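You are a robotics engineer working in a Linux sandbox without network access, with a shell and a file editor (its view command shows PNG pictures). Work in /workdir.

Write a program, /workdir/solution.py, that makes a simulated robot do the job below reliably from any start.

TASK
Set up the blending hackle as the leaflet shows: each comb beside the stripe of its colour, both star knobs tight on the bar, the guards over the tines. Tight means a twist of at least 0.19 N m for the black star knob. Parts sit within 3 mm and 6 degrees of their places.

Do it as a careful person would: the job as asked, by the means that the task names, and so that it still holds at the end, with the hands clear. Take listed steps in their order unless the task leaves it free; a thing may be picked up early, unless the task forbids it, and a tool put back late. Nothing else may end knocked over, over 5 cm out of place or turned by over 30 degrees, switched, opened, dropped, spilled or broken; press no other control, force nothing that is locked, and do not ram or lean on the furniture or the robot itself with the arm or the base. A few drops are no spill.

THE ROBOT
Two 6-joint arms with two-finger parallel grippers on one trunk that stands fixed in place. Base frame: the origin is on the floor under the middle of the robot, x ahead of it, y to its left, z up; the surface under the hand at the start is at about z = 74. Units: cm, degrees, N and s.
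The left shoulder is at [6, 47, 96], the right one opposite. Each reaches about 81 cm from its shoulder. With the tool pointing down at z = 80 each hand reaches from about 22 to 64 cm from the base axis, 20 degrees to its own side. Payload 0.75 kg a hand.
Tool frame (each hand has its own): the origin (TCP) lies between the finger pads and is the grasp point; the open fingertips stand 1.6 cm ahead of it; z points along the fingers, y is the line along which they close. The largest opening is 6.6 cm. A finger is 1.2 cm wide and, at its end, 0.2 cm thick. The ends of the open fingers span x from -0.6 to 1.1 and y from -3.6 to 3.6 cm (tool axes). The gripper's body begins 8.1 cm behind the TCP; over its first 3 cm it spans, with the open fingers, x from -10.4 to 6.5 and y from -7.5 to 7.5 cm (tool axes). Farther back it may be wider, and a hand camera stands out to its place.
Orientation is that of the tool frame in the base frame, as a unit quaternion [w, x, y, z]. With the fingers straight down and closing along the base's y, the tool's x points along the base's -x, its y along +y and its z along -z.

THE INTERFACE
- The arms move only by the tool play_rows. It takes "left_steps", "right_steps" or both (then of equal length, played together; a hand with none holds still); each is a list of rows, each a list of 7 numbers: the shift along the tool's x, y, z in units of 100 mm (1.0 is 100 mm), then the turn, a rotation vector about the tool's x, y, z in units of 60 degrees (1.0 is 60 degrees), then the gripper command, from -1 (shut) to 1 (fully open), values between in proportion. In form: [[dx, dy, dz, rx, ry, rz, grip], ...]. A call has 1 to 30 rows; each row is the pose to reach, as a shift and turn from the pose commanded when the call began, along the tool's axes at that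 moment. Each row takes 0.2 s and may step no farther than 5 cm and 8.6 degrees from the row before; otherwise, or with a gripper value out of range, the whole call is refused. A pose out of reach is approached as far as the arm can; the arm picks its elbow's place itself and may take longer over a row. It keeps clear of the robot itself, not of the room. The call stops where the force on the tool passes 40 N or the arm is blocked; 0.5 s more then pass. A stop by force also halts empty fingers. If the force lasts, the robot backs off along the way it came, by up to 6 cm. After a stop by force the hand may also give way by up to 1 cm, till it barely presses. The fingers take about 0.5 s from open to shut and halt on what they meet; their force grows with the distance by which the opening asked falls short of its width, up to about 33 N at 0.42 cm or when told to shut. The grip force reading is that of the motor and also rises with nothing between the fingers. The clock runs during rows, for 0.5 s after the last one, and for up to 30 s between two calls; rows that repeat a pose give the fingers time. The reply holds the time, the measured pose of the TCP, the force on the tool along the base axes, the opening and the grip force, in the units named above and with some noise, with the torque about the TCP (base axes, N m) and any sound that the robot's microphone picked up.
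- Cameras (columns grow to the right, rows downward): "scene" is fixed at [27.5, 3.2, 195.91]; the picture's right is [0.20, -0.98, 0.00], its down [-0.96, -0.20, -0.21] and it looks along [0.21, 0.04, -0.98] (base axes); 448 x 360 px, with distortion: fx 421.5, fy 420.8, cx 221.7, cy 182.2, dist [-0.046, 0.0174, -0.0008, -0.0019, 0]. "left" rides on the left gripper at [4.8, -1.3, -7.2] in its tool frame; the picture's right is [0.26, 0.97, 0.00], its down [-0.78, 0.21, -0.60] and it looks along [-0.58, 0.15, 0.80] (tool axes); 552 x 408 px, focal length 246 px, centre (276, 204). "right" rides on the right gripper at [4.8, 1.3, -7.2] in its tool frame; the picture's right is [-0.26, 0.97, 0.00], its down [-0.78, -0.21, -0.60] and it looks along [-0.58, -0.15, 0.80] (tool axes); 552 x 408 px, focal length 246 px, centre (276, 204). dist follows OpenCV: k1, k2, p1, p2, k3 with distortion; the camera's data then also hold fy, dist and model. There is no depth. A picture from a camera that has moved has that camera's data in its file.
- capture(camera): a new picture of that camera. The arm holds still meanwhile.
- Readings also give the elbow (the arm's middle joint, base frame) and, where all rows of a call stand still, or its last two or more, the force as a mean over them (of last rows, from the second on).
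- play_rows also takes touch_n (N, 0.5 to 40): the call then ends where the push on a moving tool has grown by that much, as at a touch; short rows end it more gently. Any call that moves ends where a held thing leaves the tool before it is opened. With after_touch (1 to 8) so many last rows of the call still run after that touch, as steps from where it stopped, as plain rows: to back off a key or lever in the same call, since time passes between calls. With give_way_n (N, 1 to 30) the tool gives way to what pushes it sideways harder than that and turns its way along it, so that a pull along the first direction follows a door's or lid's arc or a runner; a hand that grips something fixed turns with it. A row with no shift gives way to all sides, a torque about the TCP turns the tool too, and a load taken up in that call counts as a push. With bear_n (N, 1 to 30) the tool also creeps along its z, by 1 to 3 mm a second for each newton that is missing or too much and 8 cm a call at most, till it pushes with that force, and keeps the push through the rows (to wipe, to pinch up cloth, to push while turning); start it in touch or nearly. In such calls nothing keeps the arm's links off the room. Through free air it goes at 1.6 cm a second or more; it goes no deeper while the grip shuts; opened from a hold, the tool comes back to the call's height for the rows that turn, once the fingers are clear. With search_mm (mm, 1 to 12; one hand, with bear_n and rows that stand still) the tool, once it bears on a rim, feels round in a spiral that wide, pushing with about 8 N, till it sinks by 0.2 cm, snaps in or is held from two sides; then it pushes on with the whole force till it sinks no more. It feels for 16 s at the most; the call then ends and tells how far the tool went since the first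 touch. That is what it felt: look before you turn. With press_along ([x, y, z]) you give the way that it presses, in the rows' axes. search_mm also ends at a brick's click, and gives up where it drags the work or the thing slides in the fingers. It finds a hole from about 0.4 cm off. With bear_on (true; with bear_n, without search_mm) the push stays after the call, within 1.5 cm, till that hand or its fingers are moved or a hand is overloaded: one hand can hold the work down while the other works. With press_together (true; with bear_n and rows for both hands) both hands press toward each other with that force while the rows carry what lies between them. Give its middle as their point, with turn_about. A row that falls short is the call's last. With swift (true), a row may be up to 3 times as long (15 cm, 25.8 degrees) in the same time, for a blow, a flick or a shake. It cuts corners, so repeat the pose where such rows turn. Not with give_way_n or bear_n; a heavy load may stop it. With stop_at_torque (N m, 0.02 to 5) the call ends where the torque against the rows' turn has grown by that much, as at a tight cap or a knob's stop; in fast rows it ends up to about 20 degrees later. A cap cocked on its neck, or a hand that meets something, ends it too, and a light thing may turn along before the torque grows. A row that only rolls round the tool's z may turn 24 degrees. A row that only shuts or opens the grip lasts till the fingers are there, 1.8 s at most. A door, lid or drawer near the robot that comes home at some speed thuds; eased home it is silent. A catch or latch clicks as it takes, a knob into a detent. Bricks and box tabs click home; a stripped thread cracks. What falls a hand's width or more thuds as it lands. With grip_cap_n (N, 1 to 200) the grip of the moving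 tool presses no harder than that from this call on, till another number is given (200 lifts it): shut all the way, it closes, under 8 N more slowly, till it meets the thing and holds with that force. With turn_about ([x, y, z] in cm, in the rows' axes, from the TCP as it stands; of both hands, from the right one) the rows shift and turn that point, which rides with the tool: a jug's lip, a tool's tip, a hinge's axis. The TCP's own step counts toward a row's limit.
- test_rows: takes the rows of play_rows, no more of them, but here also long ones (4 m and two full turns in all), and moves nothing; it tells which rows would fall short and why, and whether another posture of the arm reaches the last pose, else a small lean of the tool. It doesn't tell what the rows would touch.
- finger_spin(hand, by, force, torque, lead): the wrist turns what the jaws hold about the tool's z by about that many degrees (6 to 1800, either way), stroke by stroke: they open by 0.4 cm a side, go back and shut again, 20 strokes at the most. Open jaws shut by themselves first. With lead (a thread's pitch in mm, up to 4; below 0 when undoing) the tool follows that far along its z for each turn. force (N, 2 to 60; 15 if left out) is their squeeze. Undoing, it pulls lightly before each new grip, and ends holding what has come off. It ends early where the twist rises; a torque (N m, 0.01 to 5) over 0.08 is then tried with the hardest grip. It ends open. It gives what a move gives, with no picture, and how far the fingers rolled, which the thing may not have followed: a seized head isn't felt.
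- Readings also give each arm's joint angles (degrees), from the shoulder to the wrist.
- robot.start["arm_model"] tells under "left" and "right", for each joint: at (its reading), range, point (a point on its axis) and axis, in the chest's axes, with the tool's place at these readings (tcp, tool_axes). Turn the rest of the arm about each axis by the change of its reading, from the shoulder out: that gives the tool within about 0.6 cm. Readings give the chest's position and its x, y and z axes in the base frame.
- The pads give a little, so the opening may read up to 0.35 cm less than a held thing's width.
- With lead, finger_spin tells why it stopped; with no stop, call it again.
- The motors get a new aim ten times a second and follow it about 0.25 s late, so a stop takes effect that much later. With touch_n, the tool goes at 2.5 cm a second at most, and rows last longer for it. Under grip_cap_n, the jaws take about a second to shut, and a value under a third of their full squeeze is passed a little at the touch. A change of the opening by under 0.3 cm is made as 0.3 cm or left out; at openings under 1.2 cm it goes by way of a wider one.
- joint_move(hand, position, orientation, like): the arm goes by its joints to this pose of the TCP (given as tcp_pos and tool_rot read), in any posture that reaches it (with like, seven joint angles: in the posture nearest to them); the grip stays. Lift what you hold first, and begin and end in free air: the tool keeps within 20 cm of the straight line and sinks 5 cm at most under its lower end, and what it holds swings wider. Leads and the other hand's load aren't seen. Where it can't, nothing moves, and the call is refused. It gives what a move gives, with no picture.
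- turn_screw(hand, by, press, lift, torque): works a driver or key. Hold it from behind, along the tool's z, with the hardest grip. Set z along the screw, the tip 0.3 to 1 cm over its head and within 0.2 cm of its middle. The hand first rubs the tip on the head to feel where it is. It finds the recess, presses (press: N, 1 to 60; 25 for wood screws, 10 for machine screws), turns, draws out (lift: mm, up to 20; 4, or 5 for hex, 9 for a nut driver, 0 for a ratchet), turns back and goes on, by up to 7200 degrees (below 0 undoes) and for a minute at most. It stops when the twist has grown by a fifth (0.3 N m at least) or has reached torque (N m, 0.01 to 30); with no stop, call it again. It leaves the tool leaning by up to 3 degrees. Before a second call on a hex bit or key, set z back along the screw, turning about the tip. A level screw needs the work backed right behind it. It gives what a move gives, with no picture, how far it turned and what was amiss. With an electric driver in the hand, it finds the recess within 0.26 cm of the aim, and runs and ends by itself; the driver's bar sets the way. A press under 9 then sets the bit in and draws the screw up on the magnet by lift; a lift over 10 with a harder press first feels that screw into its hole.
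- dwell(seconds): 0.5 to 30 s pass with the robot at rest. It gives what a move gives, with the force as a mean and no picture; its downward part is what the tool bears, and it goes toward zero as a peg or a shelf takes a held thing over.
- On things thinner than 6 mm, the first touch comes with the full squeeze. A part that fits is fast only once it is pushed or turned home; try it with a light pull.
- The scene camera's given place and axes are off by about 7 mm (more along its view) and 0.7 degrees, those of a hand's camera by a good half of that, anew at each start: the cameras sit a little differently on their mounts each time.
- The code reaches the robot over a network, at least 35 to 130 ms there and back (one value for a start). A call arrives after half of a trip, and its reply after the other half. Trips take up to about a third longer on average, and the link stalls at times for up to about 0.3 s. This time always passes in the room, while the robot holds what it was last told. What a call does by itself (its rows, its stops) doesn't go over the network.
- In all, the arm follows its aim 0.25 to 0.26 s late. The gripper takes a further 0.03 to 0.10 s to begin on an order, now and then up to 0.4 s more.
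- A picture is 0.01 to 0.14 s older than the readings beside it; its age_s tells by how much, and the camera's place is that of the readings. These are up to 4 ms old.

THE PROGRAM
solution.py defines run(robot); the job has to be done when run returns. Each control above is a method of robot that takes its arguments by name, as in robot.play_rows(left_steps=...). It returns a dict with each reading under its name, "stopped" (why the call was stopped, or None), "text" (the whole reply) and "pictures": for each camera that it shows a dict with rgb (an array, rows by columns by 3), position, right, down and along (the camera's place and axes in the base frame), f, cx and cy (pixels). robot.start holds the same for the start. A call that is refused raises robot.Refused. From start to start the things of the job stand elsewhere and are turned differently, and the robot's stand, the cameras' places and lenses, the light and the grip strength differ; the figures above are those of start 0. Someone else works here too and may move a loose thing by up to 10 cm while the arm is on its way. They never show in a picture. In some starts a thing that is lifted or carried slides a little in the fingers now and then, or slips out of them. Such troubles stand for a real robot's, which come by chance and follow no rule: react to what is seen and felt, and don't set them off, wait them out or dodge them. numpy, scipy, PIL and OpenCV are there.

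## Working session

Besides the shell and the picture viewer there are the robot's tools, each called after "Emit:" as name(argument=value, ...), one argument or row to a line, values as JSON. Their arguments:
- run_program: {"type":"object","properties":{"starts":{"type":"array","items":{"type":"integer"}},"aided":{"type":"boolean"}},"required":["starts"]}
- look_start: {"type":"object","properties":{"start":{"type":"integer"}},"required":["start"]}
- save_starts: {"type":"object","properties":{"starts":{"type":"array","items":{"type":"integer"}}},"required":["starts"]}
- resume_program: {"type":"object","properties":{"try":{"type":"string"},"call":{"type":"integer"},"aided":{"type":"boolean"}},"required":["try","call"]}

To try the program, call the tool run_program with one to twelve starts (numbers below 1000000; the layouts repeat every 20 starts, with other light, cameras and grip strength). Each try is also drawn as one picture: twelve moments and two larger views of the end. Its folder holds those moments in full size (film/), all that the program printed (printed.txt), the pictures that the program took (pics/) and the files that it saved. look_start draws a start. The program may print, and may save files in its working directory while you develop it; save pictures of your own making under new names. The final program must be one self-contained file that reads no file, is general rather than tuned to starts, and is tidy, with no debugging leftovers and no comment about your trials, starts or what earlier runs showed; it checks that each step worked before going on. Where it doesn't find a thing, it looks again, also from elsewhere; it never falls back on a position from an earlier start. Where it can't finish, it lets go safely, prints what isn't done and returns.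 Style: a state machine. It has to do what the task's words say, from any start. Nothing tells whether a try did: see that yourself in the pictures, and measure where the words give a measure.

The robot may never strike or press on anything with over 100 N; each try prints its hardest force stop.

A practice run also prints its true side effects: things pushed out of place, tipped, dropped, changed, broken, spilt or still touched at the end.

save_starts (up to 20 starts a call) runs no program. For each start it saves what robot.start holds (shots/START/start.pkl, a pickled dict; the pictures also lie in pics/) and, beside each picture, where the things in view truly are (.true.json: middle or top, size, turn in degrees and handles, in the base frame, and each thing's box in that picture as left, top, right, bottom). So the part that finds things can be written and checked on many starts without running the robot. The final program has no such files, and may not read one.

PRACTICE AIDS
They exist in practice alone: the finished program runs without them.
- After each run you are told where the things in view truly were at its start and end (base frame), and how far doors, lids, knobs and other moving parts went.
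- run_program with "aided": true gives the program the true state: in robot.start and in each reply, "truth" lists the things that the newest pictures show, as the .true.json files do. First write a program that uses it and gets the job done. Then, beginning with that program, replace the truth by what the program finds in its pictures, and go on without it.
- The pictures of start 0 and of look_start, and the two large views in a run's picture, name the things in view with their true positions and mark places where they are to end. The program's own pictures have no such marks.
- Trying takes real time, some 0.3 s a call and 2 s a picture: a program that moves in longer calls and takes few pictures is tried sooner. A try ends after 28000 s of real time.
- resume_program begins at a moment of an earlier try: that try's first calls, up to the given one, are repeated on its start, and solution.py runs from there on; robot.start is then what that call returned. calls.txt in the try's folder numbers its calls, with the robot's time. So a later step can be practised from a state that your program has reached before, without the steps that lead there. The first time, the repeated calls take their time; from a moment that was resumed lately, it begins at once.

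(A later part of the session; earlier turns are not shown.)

View /workdir/tmp/m0.png

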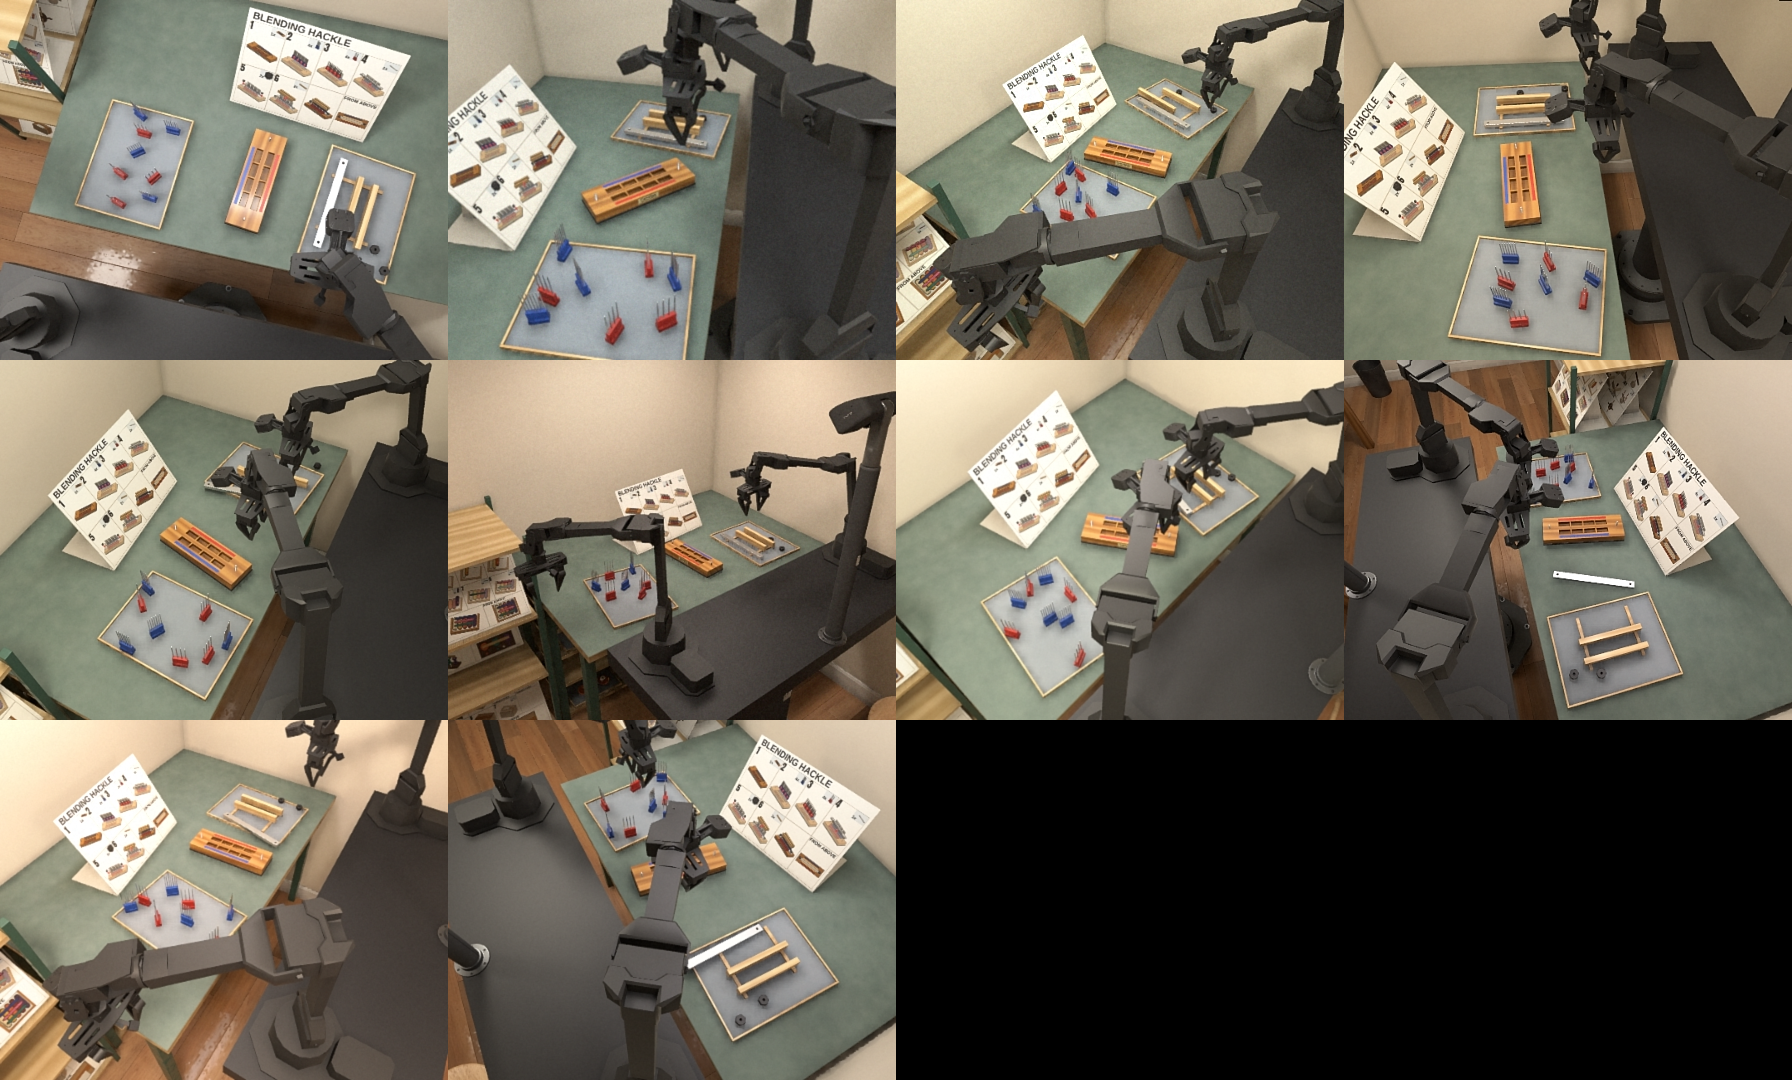

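View /workdir/tmp/m1.png

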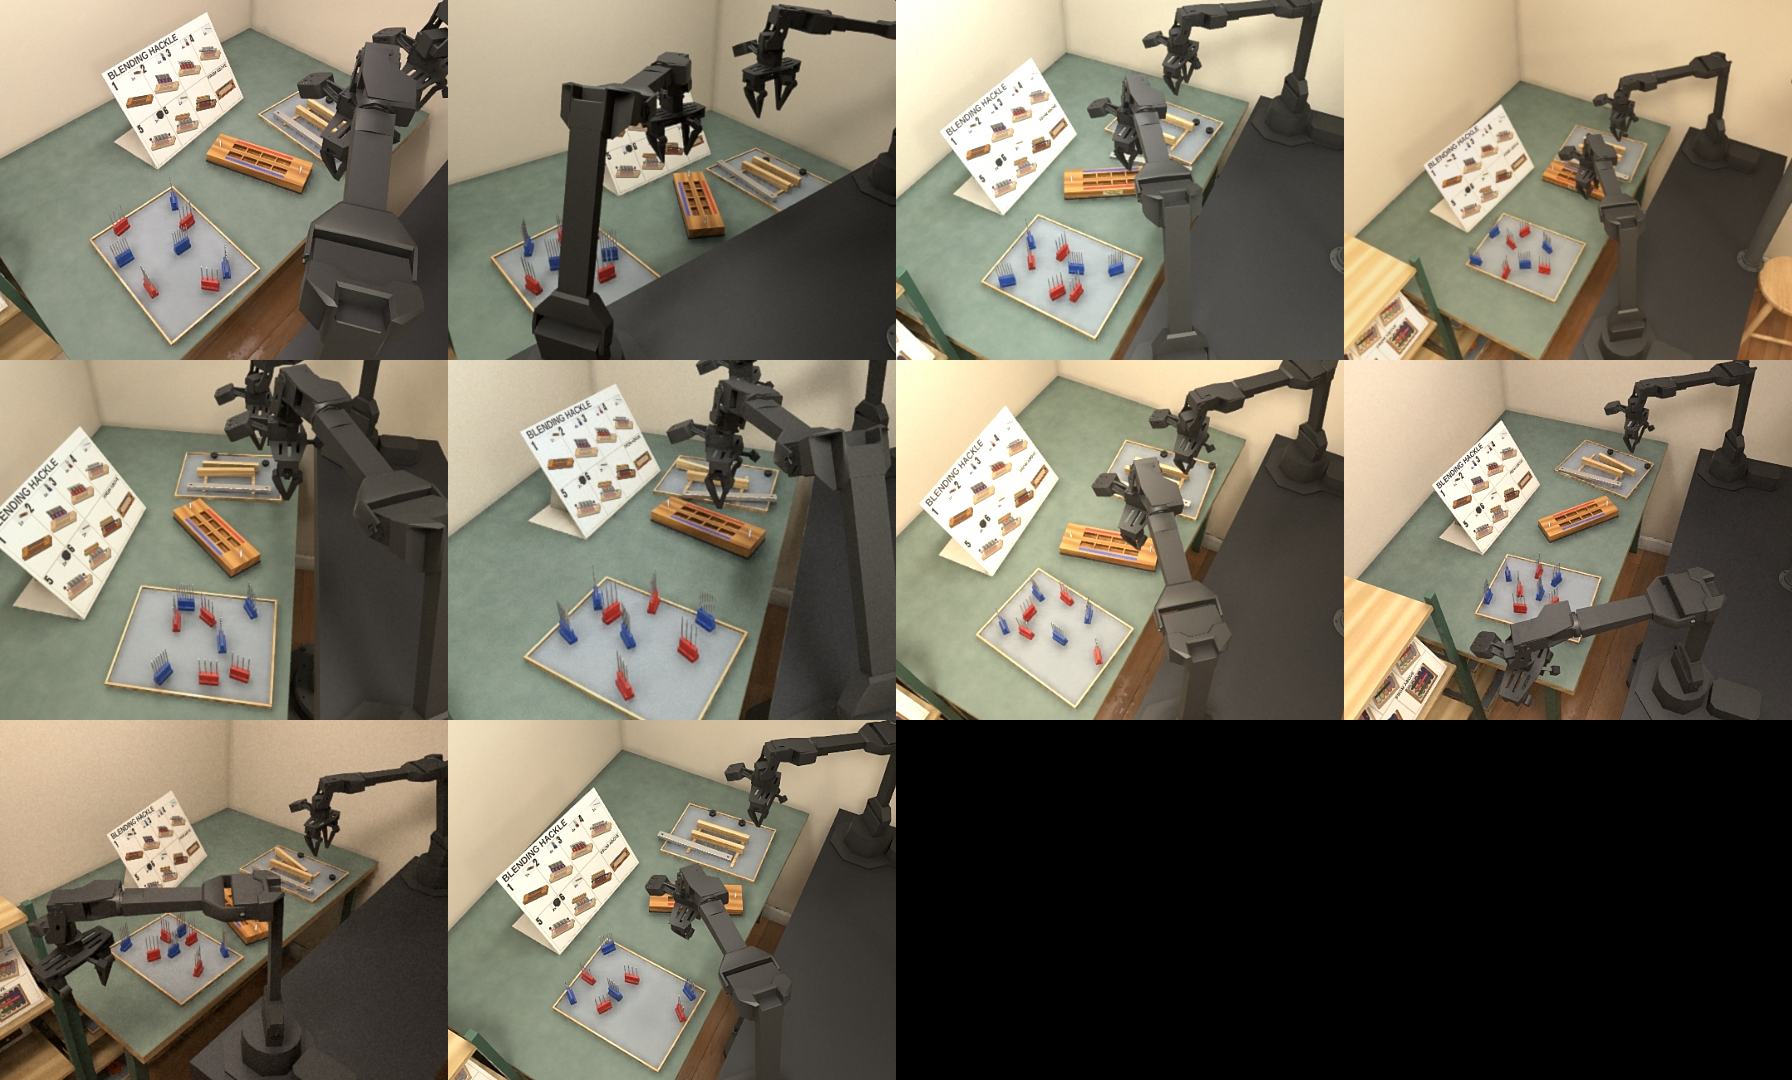

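```bash
cd /workdir; python3 -c "
import json,pickle
for s in range(20):
    d=pickle.load(open(f'shots/{s}/start.pkl','rb'))
    T={}
    things=[]
    for c in ['scene','left','right']:
        for t in json.load(open(f'shots/{s}/pics/000_{c}.true.json'))['things']:
            key=(t['name'],tuple(t['centre']))
            if key not in T: T[key]=t
    P=d['pictures']
    print('START',s,d['left_tcp_pos'],d['right_tcp_pos'],d['chest position'],P['scene']['position'],P['scene']['f'], P['left']['f'])
    for t in T.values():
        if 'comb' in t['name'] and 'tray' not in t['name']: continue
        print('   ',t['name'],t['centre'],t['size'] if s<3 or 'block' in t['name'] else '',t['yaw'],t['tilt'] or '')
    print('    combs',[(t['name'][0],t['centre'][0],t['centre'][1],int(t['yaw'])) for t in T.values() if 'comb' in t['name']], set(tuple(t['size']) for t in T.values() if 'comb' in t['name']))
"
```

```text
START 0 [32.34, 72.11, 107.51] [31.64, -15.76, 107.56] [0.02, -0.01, 96.0] [ 27.5    3.2  195.91] 421.5 246.0
    hackle block [55.4, -0.4, 76.8] [29.4, 10.0, 5.7] -6.0 
    clamp bar [53.8, -22.5, 75.9] [27.2, 2.3, 1.2] -8.0 
    tine guard [53.0, -28.5, 76.6] [19.2, 1.6, 2.6] -8.0 
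    tine guard [51.6, -32.9, 76.6] [19.2, 1.6, 2.6] -8.0 
    black star knob [37.7, -40.5, 75.5] [2.6, 2.6, 1.8] 33.0 3
    black star knob [43.0, -37.0, 75.5] [2.6, 2.6, 1.8] -30.0 
    hackle bar tray [52.6, -30.9, 74.6] [26.0, 34.0, 1.3] -98.0 
    combs [('f', 67.7, 37.7, 63), ('f', 56.2, 35.3, 127), ('f', 43.9, 28.5, -96), ('f', 65.0, 26.8, -91), ('c', 62.3, 35.0, -95), ('c', 49.0, 38.6, -115), ('c', 49.7, 28.7, 145), ('c', 40.4, 36.9, 72)] {(4.0, 1.8, 9.2)}
START 1 [31.24, 16.57, 106.21] [26.52, -11.4, 108.4] [0.01, -0.01, 96.0] [ 22.04  74.23 143.08] 377.9 246.0
    hackle block [45.2, 0.8, 76.8] [29.4, 10.0, 5.7] -137.0 
    clamp bar [43.7, -24.5, 75.9] [27.2, 2.3, 1.2] -7.0 
    tine guard [43.0, -30.5, 76.6] [19.2, 1.6, 2.6] -7.0 
    tine guard [42.4, -36.0, 76.6] [19.2, 1.6, 2.6] -7.0 
    black star knob [33.6, -38.9, 75.5] [2.6, 2.6, 1.8] 44.0 
    black star knob [38.3, -41.3, 75.5] [2.6, 2.6, 1.8] 30.0 
    hackle comb tray [43.2, 33.7, 74.6] [26.0, 34.0, 1.3] -86.0 
    hackle bar tray [42.7, -33.0, 74.6] [26.0, 34.0, 1.3] -97.0 
    combs [('f', 54.6, 41.1, 21), ('f', 48.9, 32.5, -44), ('f', 30.5, 27.4, -58), ('f', 56.2, 25.0, 85), ('c', 54.5, 36.6, -12), ('c', 39.3, 40.9, -106), ('c', 36.6, 25.2, 107), ('c', 30.2, 37.0, 38), ('h', 43.2, 33.7, -86)] {(4.0, 1.8, 9.2), (26.0, 34.0, 1.3)}
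START 2 [33.04, 71.11, 101.87] [33.15, -12.01, 98.92] [-0.01, -0.02, 96.01] [  6.02  80.42 160.43] 352.2 246.0
    hackle block [54.4, 2.8, 76.8] [29.4, 10.0, 5.7] -165.0 
    clamp bar [57.0, -26.8, 75.9] [27.2, 2.3, 1.2] -13.0 
    tine guard [62.7, -32.0, 76.5] [19.2, 1.6, 2.6] 170.0 4
    tine guard [54.4, -38.0, 76.6] [19.2, 1.6, 2.6] -13.0 
    black star knob [40.4, -39.8, 75.5] [2.6, 2.6, 1.8] -103.0 
    black star knob [58.0, -43.8, 75.5] [2.6, 2.6, 1.8] -23.0 
    hackle bar tray [55.1, -35.0, 74.6] [26.0, 34.0, 1.3] -103.0 
    combs [('f', 63.6, 38.6, 171), ('f', 57.7, 26.6, 125), ('f', 50.0, 18.7, -3), ('f', 67.3, 18.7, -82), ('c', 64.0, 27.6, -92), ('c', 55.6, 34.9, -170), ('c', 62.6, 19.5, -12), ('c', 50.6, 29.8, -21)] {(4.0, 1.8, 9.2)}
START 3 [32.0, 15.06, 102.75] [31.74, -15.5, 103.48] [0.01, 0.01, 96.01] [ 42.6   68.91 158.24] 357.4 246.0
    hackle block [52.0, 1.2, 76.8] [29.4, 10.0, 5.7] -85.0 
    clamp bar [50.7, -24.8, 75.9]  2.0 
    tine guard [50.9, -30.8, 76.6]  2.0 
    tine guard [51.0, -36.3, 76.6]  2.0 
    black star knob [35.8, -42.4, 75.5]  25.0 3
    black star knob [52.4, -40.8, 75.5]  -4.0 
    hackle comb tray [48.2, 34.5, 74.6]  -100.0 
    hackle bar tray [50.9, -33.3, 74.6]  -88.0 
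    combs [('f', 55.2, 37.1, -17), ('f', 45.3, 33.7, -66), ('f', 33.8, 32.9, -41), ('f', 53.7, 26.3, 175), ('c', 54.5, 32.7, 154), ('c', 51.3, 42.0, 1), ('c', 44.1, 27.8, -67), ('c', 36.4, 37.8, 77), ('h', 48.2, 34.5, -100)] {(4.0, 1.8, 9.2), (26.0, 34.0, 1.3)}
START 4 [33.17, 12.12, 104.71] [33.01, -12.44, 103.73] [0.0, 0.01, 96.0] [  7.87  79.85 186.55] 462.2 246.0
    hackle block [51.9, 5.6, 76.8] [29.4, 10.0, 5.7] -14.0 
    clamp bar [52.6, -23.1, 75.9]  11.0 
    tine guard [49.2, -31.1, 76.6]  -6.0 
    tine guard [43.5, -35.9, 76.5]  178.0 3
    black star knob [34.4, -47.6, 75.3]  -178.0 90
    black star knob [45.5, -42.7, 75.5]  -156.0 
    hackle comb tray [46.7, 32.0, 74.6]  -93.0 
    hackle bar tray [48.9, -33.6, 74.6]  -96.0 
    combs [('f', 55.2, 42.9, -180), ('f', 50.8, 35.3, -119), ('f', 32.5, 29.4, 96), ('f', 60.4, 24.7, -18), ('c', 59.1, 29.9, -44), ('c', 40.7, 40.0, -163), ('c', 41.6, 24.5, 84), ('c', 35.0, 35.3, 89), ('h', 46.7, 32.0, -93)] {(4.0, 1.8, 9.2), (26.0, 34.0, 1.3)}
START 5 [33.2, 70.86, 100.99] [27.1, -9.95, 107.75] [0.0, -0.01, 96.0] [-79.66 108.89 181.76] 462.2 246.0
    hackle block [53.7, -2.6, 76.8] [29.4, 10.0, 5.7] -175.0 
    clamp bar [48.3, -27.7, 75.9]  -1.0 
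    tine guard [48.2, -33.7, 76.6]  -1.0 
    tine guard [48.1, -39.2, 76.6]  -1.0 
    black star knob [35.0, -40.8, 75.5]  125.0 
    black star knob [43.9, -43.1, 75.5]  34.0 
    combs [('f', 58.6, 42.0, -163), ('f', 52.6, 32.1, 109), ('f', 36.8, 24.7, 14), ('f', 60.8, 23.5, -12), ('c', 62.0, 33.9, -103), ('c', 49.7, 40.6, -96), ('c', 47.3, 25.8, -100), ('c', 43.7, 30.0, -63)] {(4.0, 1.8, 9.2)}
START 6 [27.19, 9.76, 106.71] [32.63, -13.37, 102.26] [0.01, 0.01, 96.0] [ -9.75  60.78 191.95] 462.2 246.0
    hackle block [46.6, -3.1, 76.8] [29.4, 10.0, 5.7] -148.0 
    clamp bar [51.2, -26.3, 75.9]  -16.0 
    tine guard [45.1, -32.0, 76.6]  -9.0 
    tine guard [44.3, -37.5, 76.6]  -9.0 
    black star knob [37.5, -45.0, 75.5]  -47.0 3
    black star knob [42.4, -43.3, 75.5]  -99.0 
    hackle bar tray [44.7, -34.5, 74.6]  -99.0 
    hackle comb tray [43.1, 33.5, 74.6]  -100.0 
    combs [('f', 53.3, 36.3, 31), ('f', 43.1, 33.5, -99), ('f', 39.4, 30.8, -103), ('f', 53.4, 25.8, -121), ('c', 54.6, 31.1, -38), ('c', 47.5, 43.4, 27), ('c', 44.6, 24.4, 173), ('c', 28.9, 35.8, 114), ('h', 43.1, 33.5, -100)] {(4.0, 1.8, 9.2), (26.0, 34.0, 1.3)}
START 7 [32.64, 13.46, 99.12] [27.56, -8.39, 105.02] [0.0, -0.01, 96.0] [ 27.65 -51.26 166.17] 296.2 246.0
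    hackle block [51.4, 6.8, 76.8] [29.4, 10.0, 5.7] 168.0 
    clamp bar [49.1, -12.9, 74.6]  156.0 
    tine guard [47.7, -32.1, 76.6]  -1.0 
    tine guard [47.6, -37.6, 76.6]  -1.0 
    black star knob [34.3, -39.5, 75.5]  114.0 
    black star knob [41.7, -41.4, 75.5]  102.0 
    hackle comb tray [47.7, 35.1, 74.6]  -95.0 
    hackle bar tray [47.6, -34.6, 74.6]  -91.0 
    combs [('f', 56.8, 44.2, -3), ('f', 53.0, 32.8, -138), ('f', 36.5, 26.0, -50), ('f', 61.8, 27.9, 60), ('c', 56.0, 38.0, 31), ('c', 49.8, 41.5, 12), ('c', 46.3, 29.1, -2), ('c', 43.1, 38.8, -1), ('h', 47.7, 35.1, -95)] {(4.0, 1.8, 9.2), (26.0, 34.0, 1.3)}
START 8 [34.46, 69.31, 98.52] [31.29, -16.36, 107.87] [0.02, 0.01, 95.99] [  8.62  77.66 163.28] 348.0 246.0
    hackle block [53.6, -5.8, 76.8] [29.4, 10.0, 5.7] 3.0 
    clamp bar [53.3, -20.9, 75.9]  -13.0 
    tine guard [56.6, -31.0, 76.6]  -3.0 
    tine guard [56.3, -36.5, 76.6]  -3.0 
    black star knob [42.5, -44.0, 75.5]  -92.0 
    black star knob [50.9, -44.5, 75.5]  -99.0 3
    combs [('f', 67.8, 33.2, -132), ('f', 49.4, 28.3, -177), ('f', 39.5, 18.9, -71), ('f', 60.4, 20.8, -140), ('c', 65.8, 28.8, -173), ('c', 57.6, 32.4, -45), ('c', 52.7, 22.8, -146), ('c', 37.9, 31.3, 80)] {(4.0, 1.8, 9.2)}
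START 9 [39.08, 22.92, 100.73] [32.81, -12.84, 100.52] [0.01, -0.0, 96.01] [  9.97 -49.56 167.16] 346.9 246.0
    hackle block [42.4, 4.4, 76.8] [29.4, 10.0, 5.7] -8.0 
    clamp bar [40.0, -25.2, 75.9]  0.0 3
    tine guard [46.5, -32.8, 76.6]  -2.0 
    tine guard [46.3, -38.3, 76.6]  -2.0 
    black star knob [33.4, -44.2, 75.5]  -69.0 
    black star knob [41.6, -42.9, 75.5]  -32.0 
    hackle comb tray [43.9, 34.8, 74.6]  -87.0 
    hackle bar tray [46.5, -35.3, 74.6]  -92.0 
    combs [('f', 57.4, 44.5, 150), ('f', 47.4, 32.8, -142), ('f', 29.3, 29.2, 79), ('f', 50.3, 25.8, -39), ('c', 53.2, 34.0, 57), ('c', 46.4, 45.1, 14), ('c', 35.2, 25.4, -9), ('c', 32.4, 41.4, -87), ('h', 43.9, 34.8, -87)] {(4.0, 1.8, 9.2), (26.0, 34.0, 1.3)}
START 10 [27.65, 8.29, 107.66] [26.32, -11.92, 108.18] [-0.01, -0.01, 95.99] [ 10.78  55.01 155.53] 380.0 246.0
    hackle block [56.8, -4.6, 76.8] [29.4, 10.0, 5.7] 20.0 
    clamp bar [54.6, -24.2, 75.9]  -5.0 
    tine guard [54.1, -30.2, 76.6]  -5.0 
    tine guard [53.7, -35.7, 76.6]  -5.0 
    black star knob [59.5, -43.5, 75.5]  128.0 
    combs [('f', 58.3, 41.0, -96), ('f', 51.2, 29.1, -96), ('f', 39.5, 25.7, 141), ('f', 63.1, 21.8, -32), ('c', 66.2, 36.4, 95), ('c', 48.1, 41.1, 172), ('c', 55.6, 23.8, -88), ('c', 39.2, 31.0, -143)] {(4.0, 1.8, 9.2)}
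START 11 [34.08, 9.07, 99.85] [26.03, -12.5, 108.0] [-0.01, 0.0, 95.99] [-24.6   53.97 138.2 ] 370.8 246.0
    hackle block [41.7, -5.2, 76.8] [29.4, 10.0, 5.7] -29.0 
    clamp bar [42.3, -26.5, 75.9]  -5.0 
    tine guard [39.1, -32.5, 76.6]  1.0 
    tine guard [39.2, -38.0, 76.6]  1.0 
    black star knob [33.9, -46.0, 75.5]  120.0 
    black star knob [47.0, -42.4, 75.5]  -111.0 
    hackle comb tray [38.9, 35.0, 74.6]  -83.0 
    hackle bar tray [39.2, -35.0, 74.6]  -89.0 
    combs [('f', 51.2, 41.3, 152), ('f', 41.4, 37.5, 66), ('f', 36.9, 26.3, 64), ('f', 51.3, 27.2, 167), ('c', 48.5, 33.0, 8), ('c', 38.1, 44.7, 18), ('c', 45.5, 26.7, 106), ('c', 31.6, 30.0, -93), ('h', 38.9, 35.0, -83)] {(4.0, 1.8, 9.2), (26.0, 34.0, 1.3)}
START 12 [34.26, 8.12, 102.65] [35.04, -22.66, 104.65] [-0.0, 0.02, 95.99] [ -0.89  83.04 176.69] 462.2 246.0
    hackle block [47.9, -4.5, 76.8] [29.4, 10.0, 5.7] -148.0 
    clamp bar [41.4, -19.4, 74.6]  -169.0 
    tine guard [47.5, -31.1, 76.6]  -2.0 
    tine guard [44.5, -41.7, 76.6]  -5.0 
    black star knob [29.5, -42.8, 75.5]  72.0 
    black star knob [35.3, -45.2, 75.5]  -169.0 
    hackle bar tray [44.8, -38.7, 74.6]  -95.0 
    hackle comb tray [44.3, 29.3, 74.6]  -90.0 
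    combs [('f', 54.9, 39.2, 40), ('f', 41.1, 27.9, 21), ('f', 31.8, 23.3, 48), ('f', 57.0, 25.8, 136), ('c', 53.1, 31.3, 130), ('c', 41.7, 36.1, -118), ('c', 47.0, 25.2, 82), ('c', 37.4, 34.1, -94), ('h', 44.3, 29.3, -90)] {(4.0, 1.8, 9.2), (26.0, 34.0, 1.3)}
START 13 [33.74, 10.24, 100.61] [36.11, -20.89, 100.91] [0.01, -0.02, 96.0] [ -5.89 107.01 207.78] 462.2 246.0
    hackle block [48.4, -13.9, 76.8] [29.4, 10.0, 5.7] -178.0 
    clamp bar [45.2, -24.1, 75.9]  -178.0 
    tine guard [48.1, -33.0, 76.6]  5.0 
    tine guard [48.6, -38.5, 76.6]  5.0 
    black star knob [43.4, -50.5, 75.1]  -56.0 47
    hackle bar tray [48.4, -35.5, 74.6]  -85.0 
    hackle comb tray [49.4, 26.4, 74.6]  -87.0 
    combs [('f', 63.2, 37.5, -172), ('f', 47.4, 31.0, 32), ('f', 44.1, 21.2, -19), ('f', 64.4, 24.2, 74), ('c', 56.4, 25.5, 159), ('c', 51.5, 36.8, 100), ('c', 54.7, 18.9, 67), ('c', 40.5, 29.7, 16), ('h', 49.4, 26.4, -87)] {(4.0, 1.8, 9.2), (26.0, 34.0, 1.3)}
START 14 [28.22, 5.87, 106.11] [35.2, -22.33, 99.45] [-0.02, -0.02, 96.0] [ 30.41  67.33 149.17] 378.5 246.0
    hackle block [45.4, -8.6, 76.8] [29.4, 10.0, 5.7] -45.0 
    clamp bar [44.9, -31.3, 75.9]  5.0 
    tine guard [47.1, -38.8, 76.6]  8.0 
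    tine guard [45.9, -42.7, 76.6]  5.0 
    black star knob [34.2, -47.8, 75.5]  -120.0 
    black star knob [53.0, -49.9, 75.5]  -39.0 
    hackle bar tray [45.6, -39.7, 74.6]  -85.0 
    hackle comb tray [42.9, 24.3, 74.6]  -88.0 
    combs [('f', 48.1, 33.9, -120), ('f', 37.5, 24.7, -76), ('f', 32.3, 14.8, -55), ('f', 47.4, 16.2, 6), ('c', 48.6, 21.1, -78), ('c', 38.6, 33.3, -176), ('c', 41.8, 18.8, -34), ('c', 32.6, 31.4, 169), ('h', 42.9, 24.3, -88)] {(4.0, 1.8, 9.2), (26.0, 34.0, 1.3)}
START 15 [34.86, 4.88, 96.35] [36.64, -19.99, 102.8] [0.0, -0.01, 95.99] [ 19.71  77.74 139.38] 425.1 246.0
    hackle block [42.0, -11.7, 76.8] [29.4, 10.0, 5.7] -15.0 
    clamp bar [39.9, -28.6, 75.9]  15.0 
    tine guard [45.4, -35.7, 76.6]  1.0 
    tine guard [50.9, -40.5, 76.5]  -8.0 3
    black star knob [31.6, -47.3, 75.5]  153.0 
    black star knob [47.1, -47.9, 75.5]  -91.0 
    hackle comb tray [43.3, 30.1, 74.6]  -99.0 
    hackle bar tray [45.5, -38.2, 74.6]  -89.0 
    combs [('f', 57.1, 32.7, -27), ('f', 45.8, 29.6, 137), ('f', 33.0, 20.6, 154), ('f', 56.0, 22.5, 123), ('c', 51.3, 25.2, 68), ('c', 41.8, 39.7, -39), ('c', 44.5, 19.5, -85), ('c', 34.0, 28.8, -26), ('h', 43.3, 30.1, -99)] {(4.0, 1.8, 9.2), (26.0, 34.0, 1.3)}
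START 16 [31.56, 16.0, 108.56] [32.42, -13.83, 103.28] [0.0, 0.01, 96.01] [  8.36  70.84 190.79] 462.2 246.0
    hackle block [47.6, 3.4, 76.8] [29.4, 10.0, 5.7] 15.0 
    clamp bar [46.4, -21.6, 75.9]  7.0 
    tine guard [48.8, -27.6, 76.6]  5.0 
    tine guard [47.7, -33.0, 76.6]  7.0 
    black star knob [33.1, -43.0, 75.5]  -5.0 4
    black star knob [50.2, -40.4, 75.5]  45.0 
    hackle bar tray [47.4, -30.0, 74.6]  -83.0 
    hackle comb tray [47.7, 34.4, 74.6]  -97.0 
    combs [('f', 60.6, 39.8, 145), ('f', 45.3, 35.5, 175), ('f', 42.0, 26.2, 111), ('f', 57.9, 27.1, 159), ('c', 56.6, 33.3, -99), ('c', 54.1, 38.5, -1), ('c', 49.9, 24.5, 166), ('c', 33.9, 34.9, 129), ('h', 47.7, 34.4, -97)] {(4.0, 1.8, 9.2), (26.0, 34.0, 1.3)}
START 17 [36.45, 66.72, 103.11] [38.97, -26.04, 102.79] [-0.02, -0.01, 96.01] [ 14.79 102.93 191.36] 448.0 246.0
    hackle block [53.4, -10.8, 76.8] [29.4, 10.0, 5.7] 49.0 
    clamp bar [57.5, -35.4, 75.9]  178.0 
    tine guard [54.3, -42.5, 76.6]  -11.0 
    tine guard [49.3, -46.8, 76.4]  -23.0 3
    black star knob [36.9, -50.8, 75.5]  19.0 3
    black star knob [54.5, -55.1, 75.5]  -160.0 
    hackle bar tray [53.8, -44.9, 74.6]  -101.0 
    combs [('f', 68.4, 33.2, -82), ('f', 53.4, 26.2, -86), ('f', 50.4, 19.3, -108), ('f', 66.4, 22.8, -58), ('c', 60.0, 27.2, 115), ('c', 56.9, 33.6, 14), ('c', 57.2, 18.2, -86), ('c', 47.7, 28.5, 66)] {(4.0, 1.8, 9.2)}
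START 18 [32.09, 72.3, 105.06] [32.73, -13.13, 100.67] [-0.01, 0.01, 96.0] [-28.41 101.68 170.62] 462.2 246.0
    hackle block [51.3, 4.1, 76.8] [29.4, 10.0, 5.7] -21.0 
    clamp bar [53.2, -24.0, 75.9]  0.0 
    tine guard [53.2, -30.0, 76.6]  0.0 
    tine guard [57.3, -35.8, 76.4]  163.0 3
    black star knob [39.1, -37.4, 75.5]  66.0 
    black star knob [57.7, -43.7, 75.5]  -43.0 
    hackle bar tray [53.2, -32.5, 74.6]  -90.0 
    combs [('f', 66.6, 39.7, 105), ('f', 53.3, 31.9, -90), ('f', 41.9, 21.4, 149), ('f', 58.5, 23.5, 96), ('c', 59.9, 28.9, 2), ('c', 56.4, 37.3, 69), ('c', 53.2, 24.4, -92), ('c', 42.1, 32.7, 111)] {(4.0, 1.8, 9.2)}
START 19 [38.7, 15.38, 96.47] [35.82, -21.44, 104.51] [0.0, 0.02, 96.0] [ 13.56  73.44 194.93] 462.2 246.0
    hackle block [47.0, -6.4, 76.8] [29.4, 10.0, 5.7] -155.0 
    clamp bar [57.3, -26.4, 75.9]  -175.0 3
    tine guard [51.0, -31.4, 76.6]  4.0 
    tine guard [51.4, -36.9, 76.6]  4.0 
    black star knob [47.2, -44.8, 75.5]  -19.0 
    black star knob [58.7, -44.4, 75.5]  112.0 
    hackle comb tray [48.1, 32.7, 74.6]  -93.0 
    hackle bar tray [51.2, -33.9, 74.6]  -86.0 
    combs [('f', 62.7, 39.8, -36), ('f', 52.3, 33.5, 171), ('f', 34.4, 23.5, 153), ('f', 61.8, 22.0, 59), ('c', 61.5, 33.0, 173), ('c', 53.0, 38.1, -121), ('c', 50.6, 27.3, 14), ('c', 33.8, 30.0, -42), ('h', 48.1, 32.7, -93)] {(4.0, 1.8, 9.2), (26.0, 34.0, 1.3)}
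```

Emit:
look_start(
  start=7,
)

```text
clock: 0.0
left_tcp_pos: [32.64, 13.46, 99.12]
left_tool_rot: [-0.004, 0.002, 1.0, 0.006]
left_contact_force: [-0.9, -0.4, 0.0]
left_torque: [0.0, -0.05, 0.0]
left_grip_width: 6.61
left_grip_force: 0.1
left_joint angles: [51.5, 14.8, 0.0, 83.6, 0.0, 82.5, 51.2]
left_elbow: [14.41, 36.51, 123.49]
right_tcp_pos: [27.56, -8.39, 105.02]
right_tool_rot: [-0.004, -0.003, 1.0, -0.007]
right_contact_force: [0.1, -0.1, -0.4]
right_torque: [0.02, -0.02, 0.01]
right_grip_width: 6.61
right_grip_force: 0.0
right_joint angles: [60.8, 17.3, 0.0, 68.6, 0.0, 95.0, 60.4]
right_elbow: [13.09, -34.2, 122.9]
chest position: [0.0, -0.01, 96.0]
chest axes: [[1.0, 0.0, 0.0], [0.0, 1.0, 0.0], [0.0, 0.0, 1.0]]
pictures: runs/002_start7/pics/000_scene.png, runs/002_start7/pics/000_right.png, runs/002_start7/pics/000_left.png
```

```bash
cd /workdir; ls -R runs; python3 -c "
from PIL import Image
W=Image.new('RGB',(1700,1400))
W.paste(Image.open('runs/002_start7/pics/000_scene.png').resize((896,720),Image.LANCZOS),(0,0))
W.paste(Image.open('runs/002_start7/pics/000_left.png').resize((828,612),Image.LANCZOS),(0,730))
W.paste(Image.open('runs/002_start7/pics/000_right.png').resize((828,612),Image.LANCZOS),(840,730))
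W.save('tmp/a.png')
"
```

```text
runs:
002_start7

runs/002_start7:
pics

runs/002_start7/pics:
000_left.json
000_left.png
000_right.json
000_right.png
000_scene.json
000_scene.png
```

View /workdir/tmp/a.png

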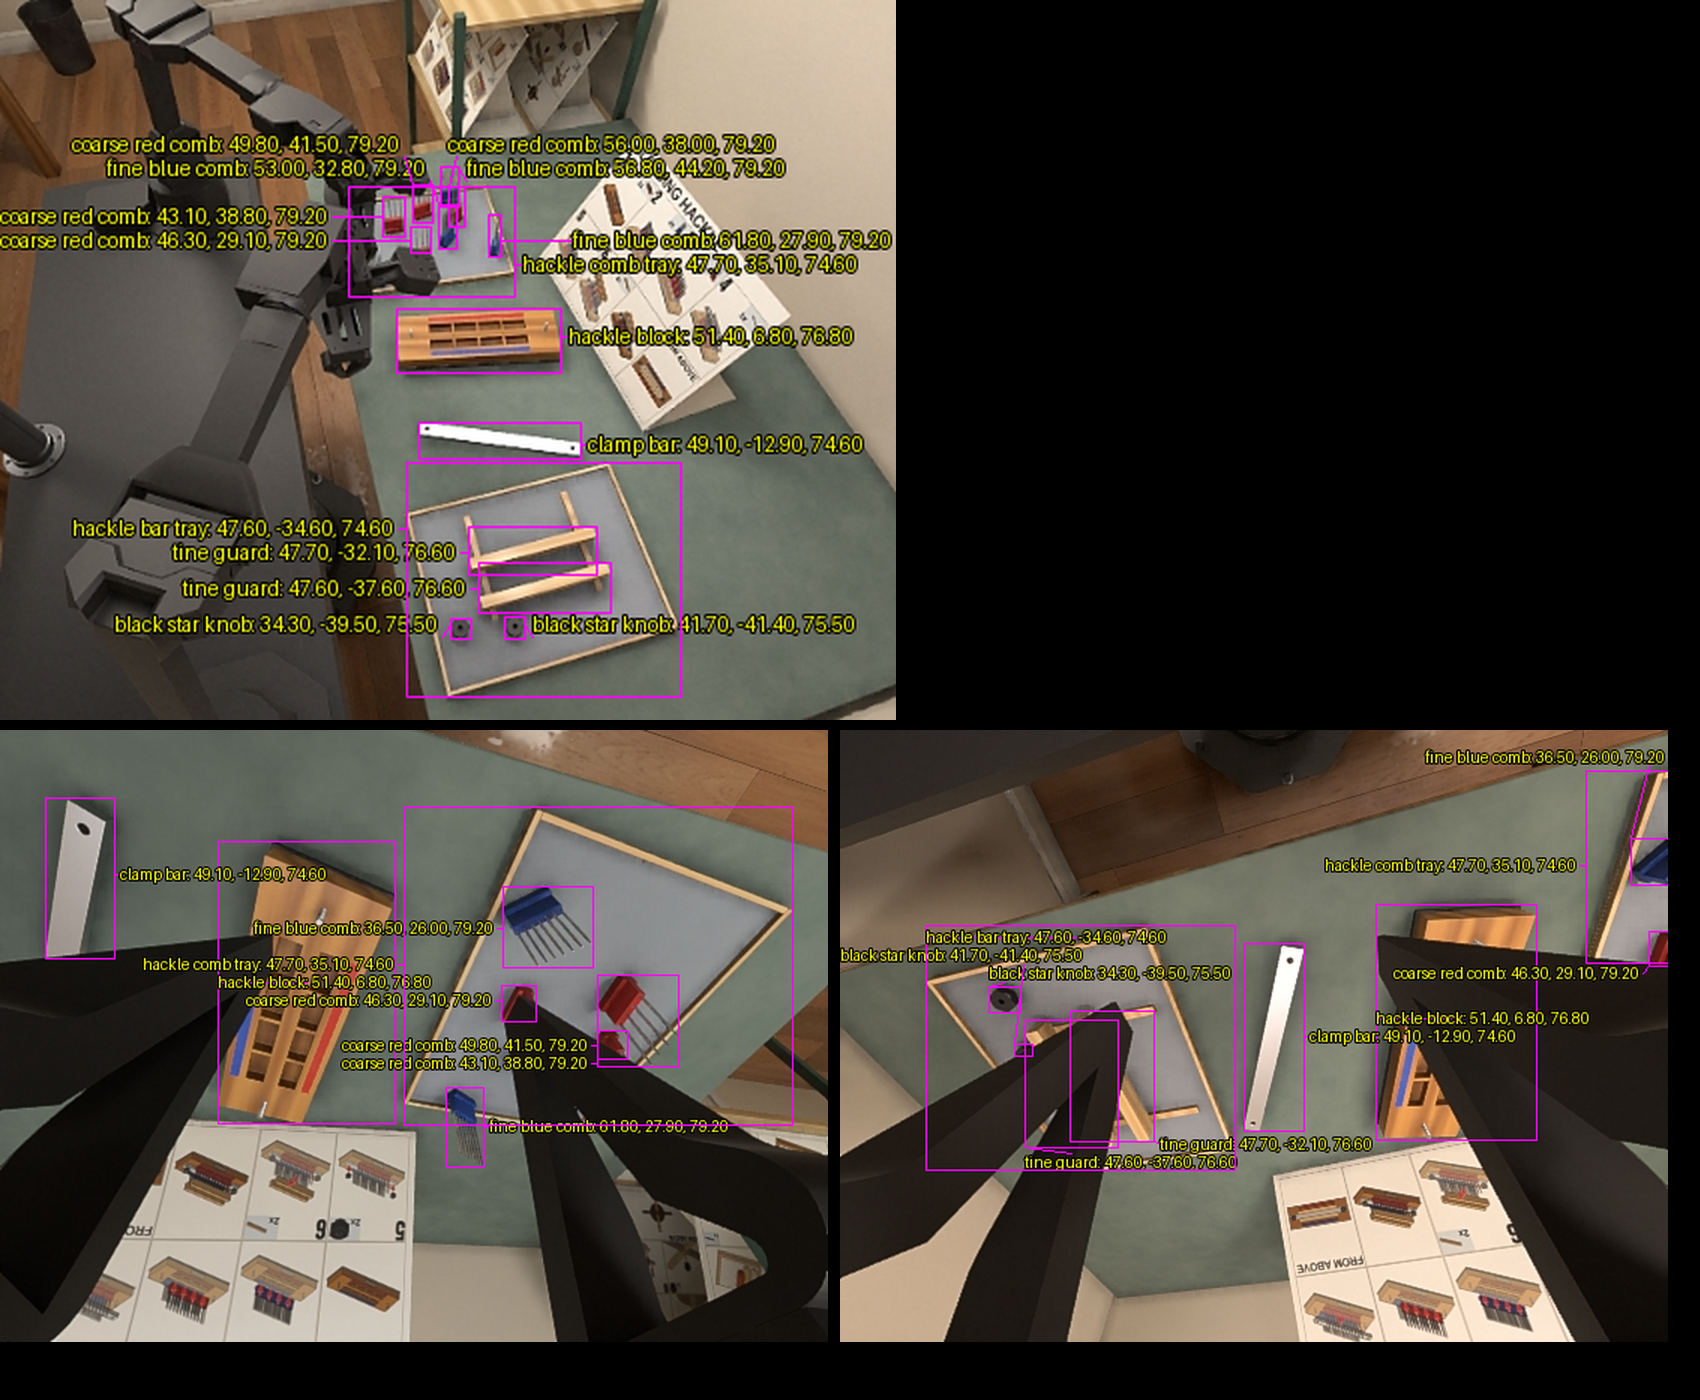

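```bash
mkdir -p /workdir/dev && cd /workdir && cat > dev/base0.py <<'EOF'
import numpy as np, time, pickle, json
from scipy.spatial.transform import Rotation as Rot

def quat_R(q):
    return Rot.from_quat([q[1], q[2], q[3], q[0]]).as_matrix()
DOWN = np.diag([-1.0, 1.0, -1.0])
def Rz(d): return Rot.from_euler('z', d, degrees=True).as_matrix()
def Ry(d): return Rot.from_euler('y', d, degrees=True).as_matrix()
def Rx(d): return Rot.from_euler('x', d, degrees=True).as_matrix()

class Bot:
    def __init__(s, robot):
        s.r = robot
        s.last = robot.start
        s.cmd = {h: (np.array(s.last[h + '_tcp_pos']), DOWN.copy()) for h in ('left', 'right')}
        s.grip = {'left': 1.0, 'right': 1.0}
        s.log = []
    def pose(s, h):
        return np.array(s.last[h + '_tcp_pos']), quat_R(s.last[h + '_tool_rot'])
    def keep(s, tag, rep):
        s.last = rep
        d = {k: v for k, v in rep.items()}
        s.log.append((tag, d))
    def move(s, h, p, R, grip=None, step=3.0, hold=0, **kw):
        if grip is not None: s.grip[h] = grip
        p = np.array(p, float)
        while True:
            p0, R0 = s.cmd[h]
            d = R0.T @ (p - p0); w = Rot.from_matrix(R0.T @ R).as_rotvec()
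            n = int(max(1, np.ceil(np.linalg.norm(d) / step), np.ceil(np.degrees(np.linalg.norm(w)) / 8)))
            m = min(n, 30 - hold)
            rows = [list(d * i / n / 10) + list(np.degrees(w) * i / n / 60) + [s.grip[h]] for i in range(1, m + 1)]
            rows += [rows[-1]] * hold
            t = time.time()
            rep = s.r.play_rows(**{h + '_steps': [[float(x) for x in r] for r in rows]}, **kw)
            s.keep('move', rep)
            s.cmd[h] = (p0 + R0 @ d * m / n, R0 @ Rot.from_rotvec(w * m / n).as_matrix())
            pm, Rm = s.pose(h)
            print(h, 'cmd', s.cmd[h][0].round(2), 'err', (pm - s.cmd[h][0]).round(2), np.degrees(Rot.from_matrix(Rm @ s.cmd[h][1].T).as_rotvec()).round(1), 'F', rep[h + '_contact_force'], rep['stopped'], 'q', rep[h+'_joint angles'], 'pics', list(rep.get('pictures', {})), 'clock', rep['clock'], 'dt %.1f' % (time.time() - t))
            if m == n or rep['stopped']: return rep
    def cap(s, c, tag=''):
        rep = s.r.capture(camera=c)
        s.log.append(('cap ' + c + ' ' + tag, dict(rep)))
        return rep
    def save(s):
        pickle.dump(s.log, open('log.pkl', 'wb'))
EOF
cat > dev/ex1.py <<'EOF'
def run(robot):
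    b = Bot(robot)
    print(robot.start.keys()); print(robot.start.get('truth'))
    try:
        rep = b.move('right', [45, -30, 100], DOWN)
        print(rep['text']); print(rep.keys())
        rep = b.cap('right'); print(rep['text']); print(rep.keys())
        b.move('right', [45, -30, 88], DOWN); b.cap('right')
        b.move('right', [40, -38, 81], DOWN); b.cap('right')
        b.move('right', [40, -26, 81], DOWN); b.cap('right')
        b.move('right', [36, -30, 82], Ry(-60) @ DOWN); b.cap('right')
        b.move('right', [45, -30, 95], DOWN)
        b.move('right', [50, -5, 97], DOWN); b.cap('right')
        b.move('right', [56, -10, 94], Ry(-80) @ DOWN); b.cap('right')
        b.move('right', [56, -20, 88], Ry(-80) @ DOWN); b.cap('right')
        b.move('right', [35, -35, 100], DOWN)
        b.move('left', [35, 45, 105], DOWN)
        b.move('left', [48, 32, 100], DOWN); b.cap('left')
        b.move('left', [44, 28.5, 87], DOWN); b.cap('left')
        b.move('left', [44, 28.5, 87], Rz(-60) @ DOWN); b.cap('left')
        b.move('left', [50, 0, 95], DOWN); b.cap('left')
        b.move('left', [50, 0, 85], DOWN); b.cap('left')
        b.move('left', [46, 0, 82], DOWN); b.cap('left')
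        b.move('left', [54, 0, 82], Rz(-90) @ DOWN); b.cap('left')
        b.move('left', [54, 0, 82], Rz(-90) @ DOWN, grip=-1, hold=4); b.cap('left')
        b.cap('scene')
    finally:
        b.save()
EOF
cat dev/base0.py dev/ex1.py > solution.py
```

```text
(no output)
```

Emit:
run_program(
  starts=[0],
  aided=true,
)

```text
start 0: the program ran to its end; ended at 40 s after 36 calls; force stops 0; side effects: none; picture: runs/003_start0/film.png
truly, at the start (base frame, cm): hackle block middle [55.4, -0.4, 76.8], turned -6.0 degrees; fine blue comb middle [67.7, 37.7, 79.2], turned 63.0 degrees; fine blue comb middle [56.2, 35.3, 79.2], turned 127.0 degrees; fine blue comb middle [43.9, 28.5, 79.2], turned -96.0 degrees; fine blue comb middle [65.0, 26.8, 79.2], turned -91.0 degrees; coarse red comb middle [62.3, 35.0, 79.2], turned -95.0 degrees; coarse red comb middle [49.0, 38.6, 79.2], turned -115.0 degrees; coarse red comb middle [49.7, 28.7, 79.2], turned 145.0 degrees; coarse red comb middle [40.4, 36.9, 79.2], turned 72.0 degrees; clamp bar middle [53.8, -22.5, 75.9], turned -8.0 degrees; tine guard middle [53.0, -28.5, 76.6], turned -8.0 degrees; tine guard middle [51.6, -32.9, 76.6], turned -8.0 degrees; black star knob middle [37.7, -40.5, 75.5], turned 33.0 degrees; black star knob middle [43.0, -37.0, 75.5], turned -30.0 degrees; hackle bar tray middle [52.6, -30.9, 74.6], turned -98.0 degrees
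truly, at the end (base frame, cm): hackle block middle [55.4, -0.4, 76.8], turned -6.0 degrees; fine blue comb middle [67.7, 37.7, 79.2], turned 63.0 degrees; fine blue comb middle [56.2, 35.3, 79.2], turned 127.0 degrees; fine blue comb middle [43.9, 28.5, 79.2], turned -96.0 degrees; fine blue comb middle [65.0, 26.8, 79.2], turned -91.0 degrees; coarse red comb middle [62.3, 35.0, 79.2], turned -95.0 degrees; coarse red comb middle [49.0, 38.6, 79.2], turned -115.0 degrees; coarse red comb middle [49.7, 28.7, 79.2], turned 145.0 degrees; coarse red comb middle [40.4, 36.9, 79.2], turned 72.0 degrees; clamp bar middle [53.8, -22.5, 75.9], turned -8.0 degrees; tine guard middle [53.0, -28.5, 76.6], turned -8.0 degrees; tine guard middle [51.6, -32.9, 76.6], turned -8.0 degrees; black star knob middle [37.7, -40.5, 75.5], turned 33.0 degrees; black star knob middle [43.0, -37.0, 75.5], turned -30.0 degrees; hackle comb tray middle [53.3, 35.5, 74.6], turned -93.0 degrees; hackle bar tray middle [52.6, -30.9, 74.6], turned -98.0 degrees
2, 0.8] None q [32.0, 23.5, 0.0, 108.6, -0.2, 48.4, 31.7] pics [] clock 6.5 dt 1.1
right cmd [ 36. -30.  82.] err [ 0.16 -0.1   0.54] [ 0.2  0.3 -0.1] F [1.1, 1.5, 3.5] None q [52.7, 20.0, 0.0, 149.6, -121.6, 53.8, 169.9] pics [] clock 8.9 dt 1.5
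right cmd [ 45. -30.  95.] err [-0.06 -0.19 -0.11] [-0.5  0.2  0.2] F [-7.8, -4.0, -1.3] None q [23.5, 15.6, 0.0, 90.7, -0.3, 74.2, 23.4] pics [] clock 11.2 dt 1.6
right cmd [50. -5. 97.] err [-1.16 -4.91 -0.71] [-0.9  0.6  0.5] F [-7.3, -6.4, -2.0] None q [41.0, 56.1, 0.0, 17.5, -0.3, 107.4, 40.4] pics [] clock 13.5 dt 1.6
right cmd [ 56. -10.  94.] err [-1.29 -4.77 -0.26] [-0.   0.9  0.4] F [1.4, 1.4, 3.6] None q [47.8, 33.0, 0.0, 99.9, -113.5, 52.1, 136.8] pics [] clock 16.2 dt 1.8
right cmd [ 56. -20.  88.] err [-1.19 -4.87  0.03] [0.  0.4 0. ] F [1.9, 1.2, 3.4] None q [37.2, 33.8, 0.0, 116.2, -134.7, 56.7, 158.7] pics [] clock 17.7 dt 1.1
right cmd [ 35. -35. 100.] err [-1.33 -5.06 -0.98] [-0.3  1.1  0.2] F [1.0, 1.5, -5.0] None q [14.1, -11.3, 0.0, 116.0, 0.0, 76.6, 13.8] pics [] clock 20.5 dt 1.9
left cmd [ 35.  45. 105.] err [-0.19  0.01  0.44] [-0.2  1.4  0.1] F [5.6, 0.3, 2.5] None q [3.8, -12.4, 0.0, 104.7, 0.3, 89.2, 3.8] pics [] clock 23.1 dt 1.7
left cmd [ 48.  32. 100.] err [-0.36  0.04  0.22] [0.1 1.1 0.1] F [-8.1, 3.8, -2.6] None q [19.6, 17.6, 0.0, 77.3, 0.4, 86.2, 19.6] pics [] clock 25.1 dt 1.4
left cmd [44.  28.5 87. ] err [-0.04  0.07  0.6 ] [-0.1  0.8  0.1] F [0.5, 0.0, 2.0] None q [25.7, 20.6, 0.0, 98.1, 0.5, 62.0, 25.5] pics [] clock 26.8 dt 1.1
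left cmd [44.  28.5 87. ] err [-0.27  0.07  0.37] [-0.1  1.2  0.7] F [-0.7, 0.5, -0.2] None q [25.7, 20.7, 0.0, 98.5, 0.7, 61.9, -34.0] pics [] clock 29.1 dt 1.5
left cmd [50. -0. 95.] err [-1.87  7.32 -1.42] [ -0.3   0.6 -16. ] F [-1.4, 0.9, 2.1] None q [43.0, 59.9, 0.0, 15.3, 0.6, 105.1, 27.1] pics [] clock 31.7 dt 1.7
left cmd [50.  0. 85.] err [-1.62  7.6  -1.68] [  0.1   0.8 -15.5] F [1.2, -0.7, 1.7] None q [42.8, 57.0, 0.0, 40.7, 0.4, 83.0, 27.2] pics [] clock 33.2 dt 0.9
left cmd [46. -0. 82.] err [-1.93  9.13 -3.36] [  1.1   2.2 -15.9] F [11.2, -11.3, -3.6] None q [44.7, 50.7, 0.0, 62.5, 0.4, 69.3, 28.6] pics [] clock 34.3 dt 0.7
left cmd [54.  0. 82.] err [-3.43  6.9  -2.09] [ 0.   1.  -0.1] F [-10.5, 9.5, 2.6] None q [41.7, 70.2, 0.0, 21.0, 0.6, 89.6, -48.4] pics [] clock 37.2 dt 1.9
left cmd [54. -0. 82.] err [-3.48  6.86 -2.13] [-0.   1.1 -0.6] F [0.6, 0.5, 1.6] None q [41.8, 70.3, 0.0, 21.0, 0.6, 89.6, -48.8] pics [] clock 39.3 dt 1.4
```

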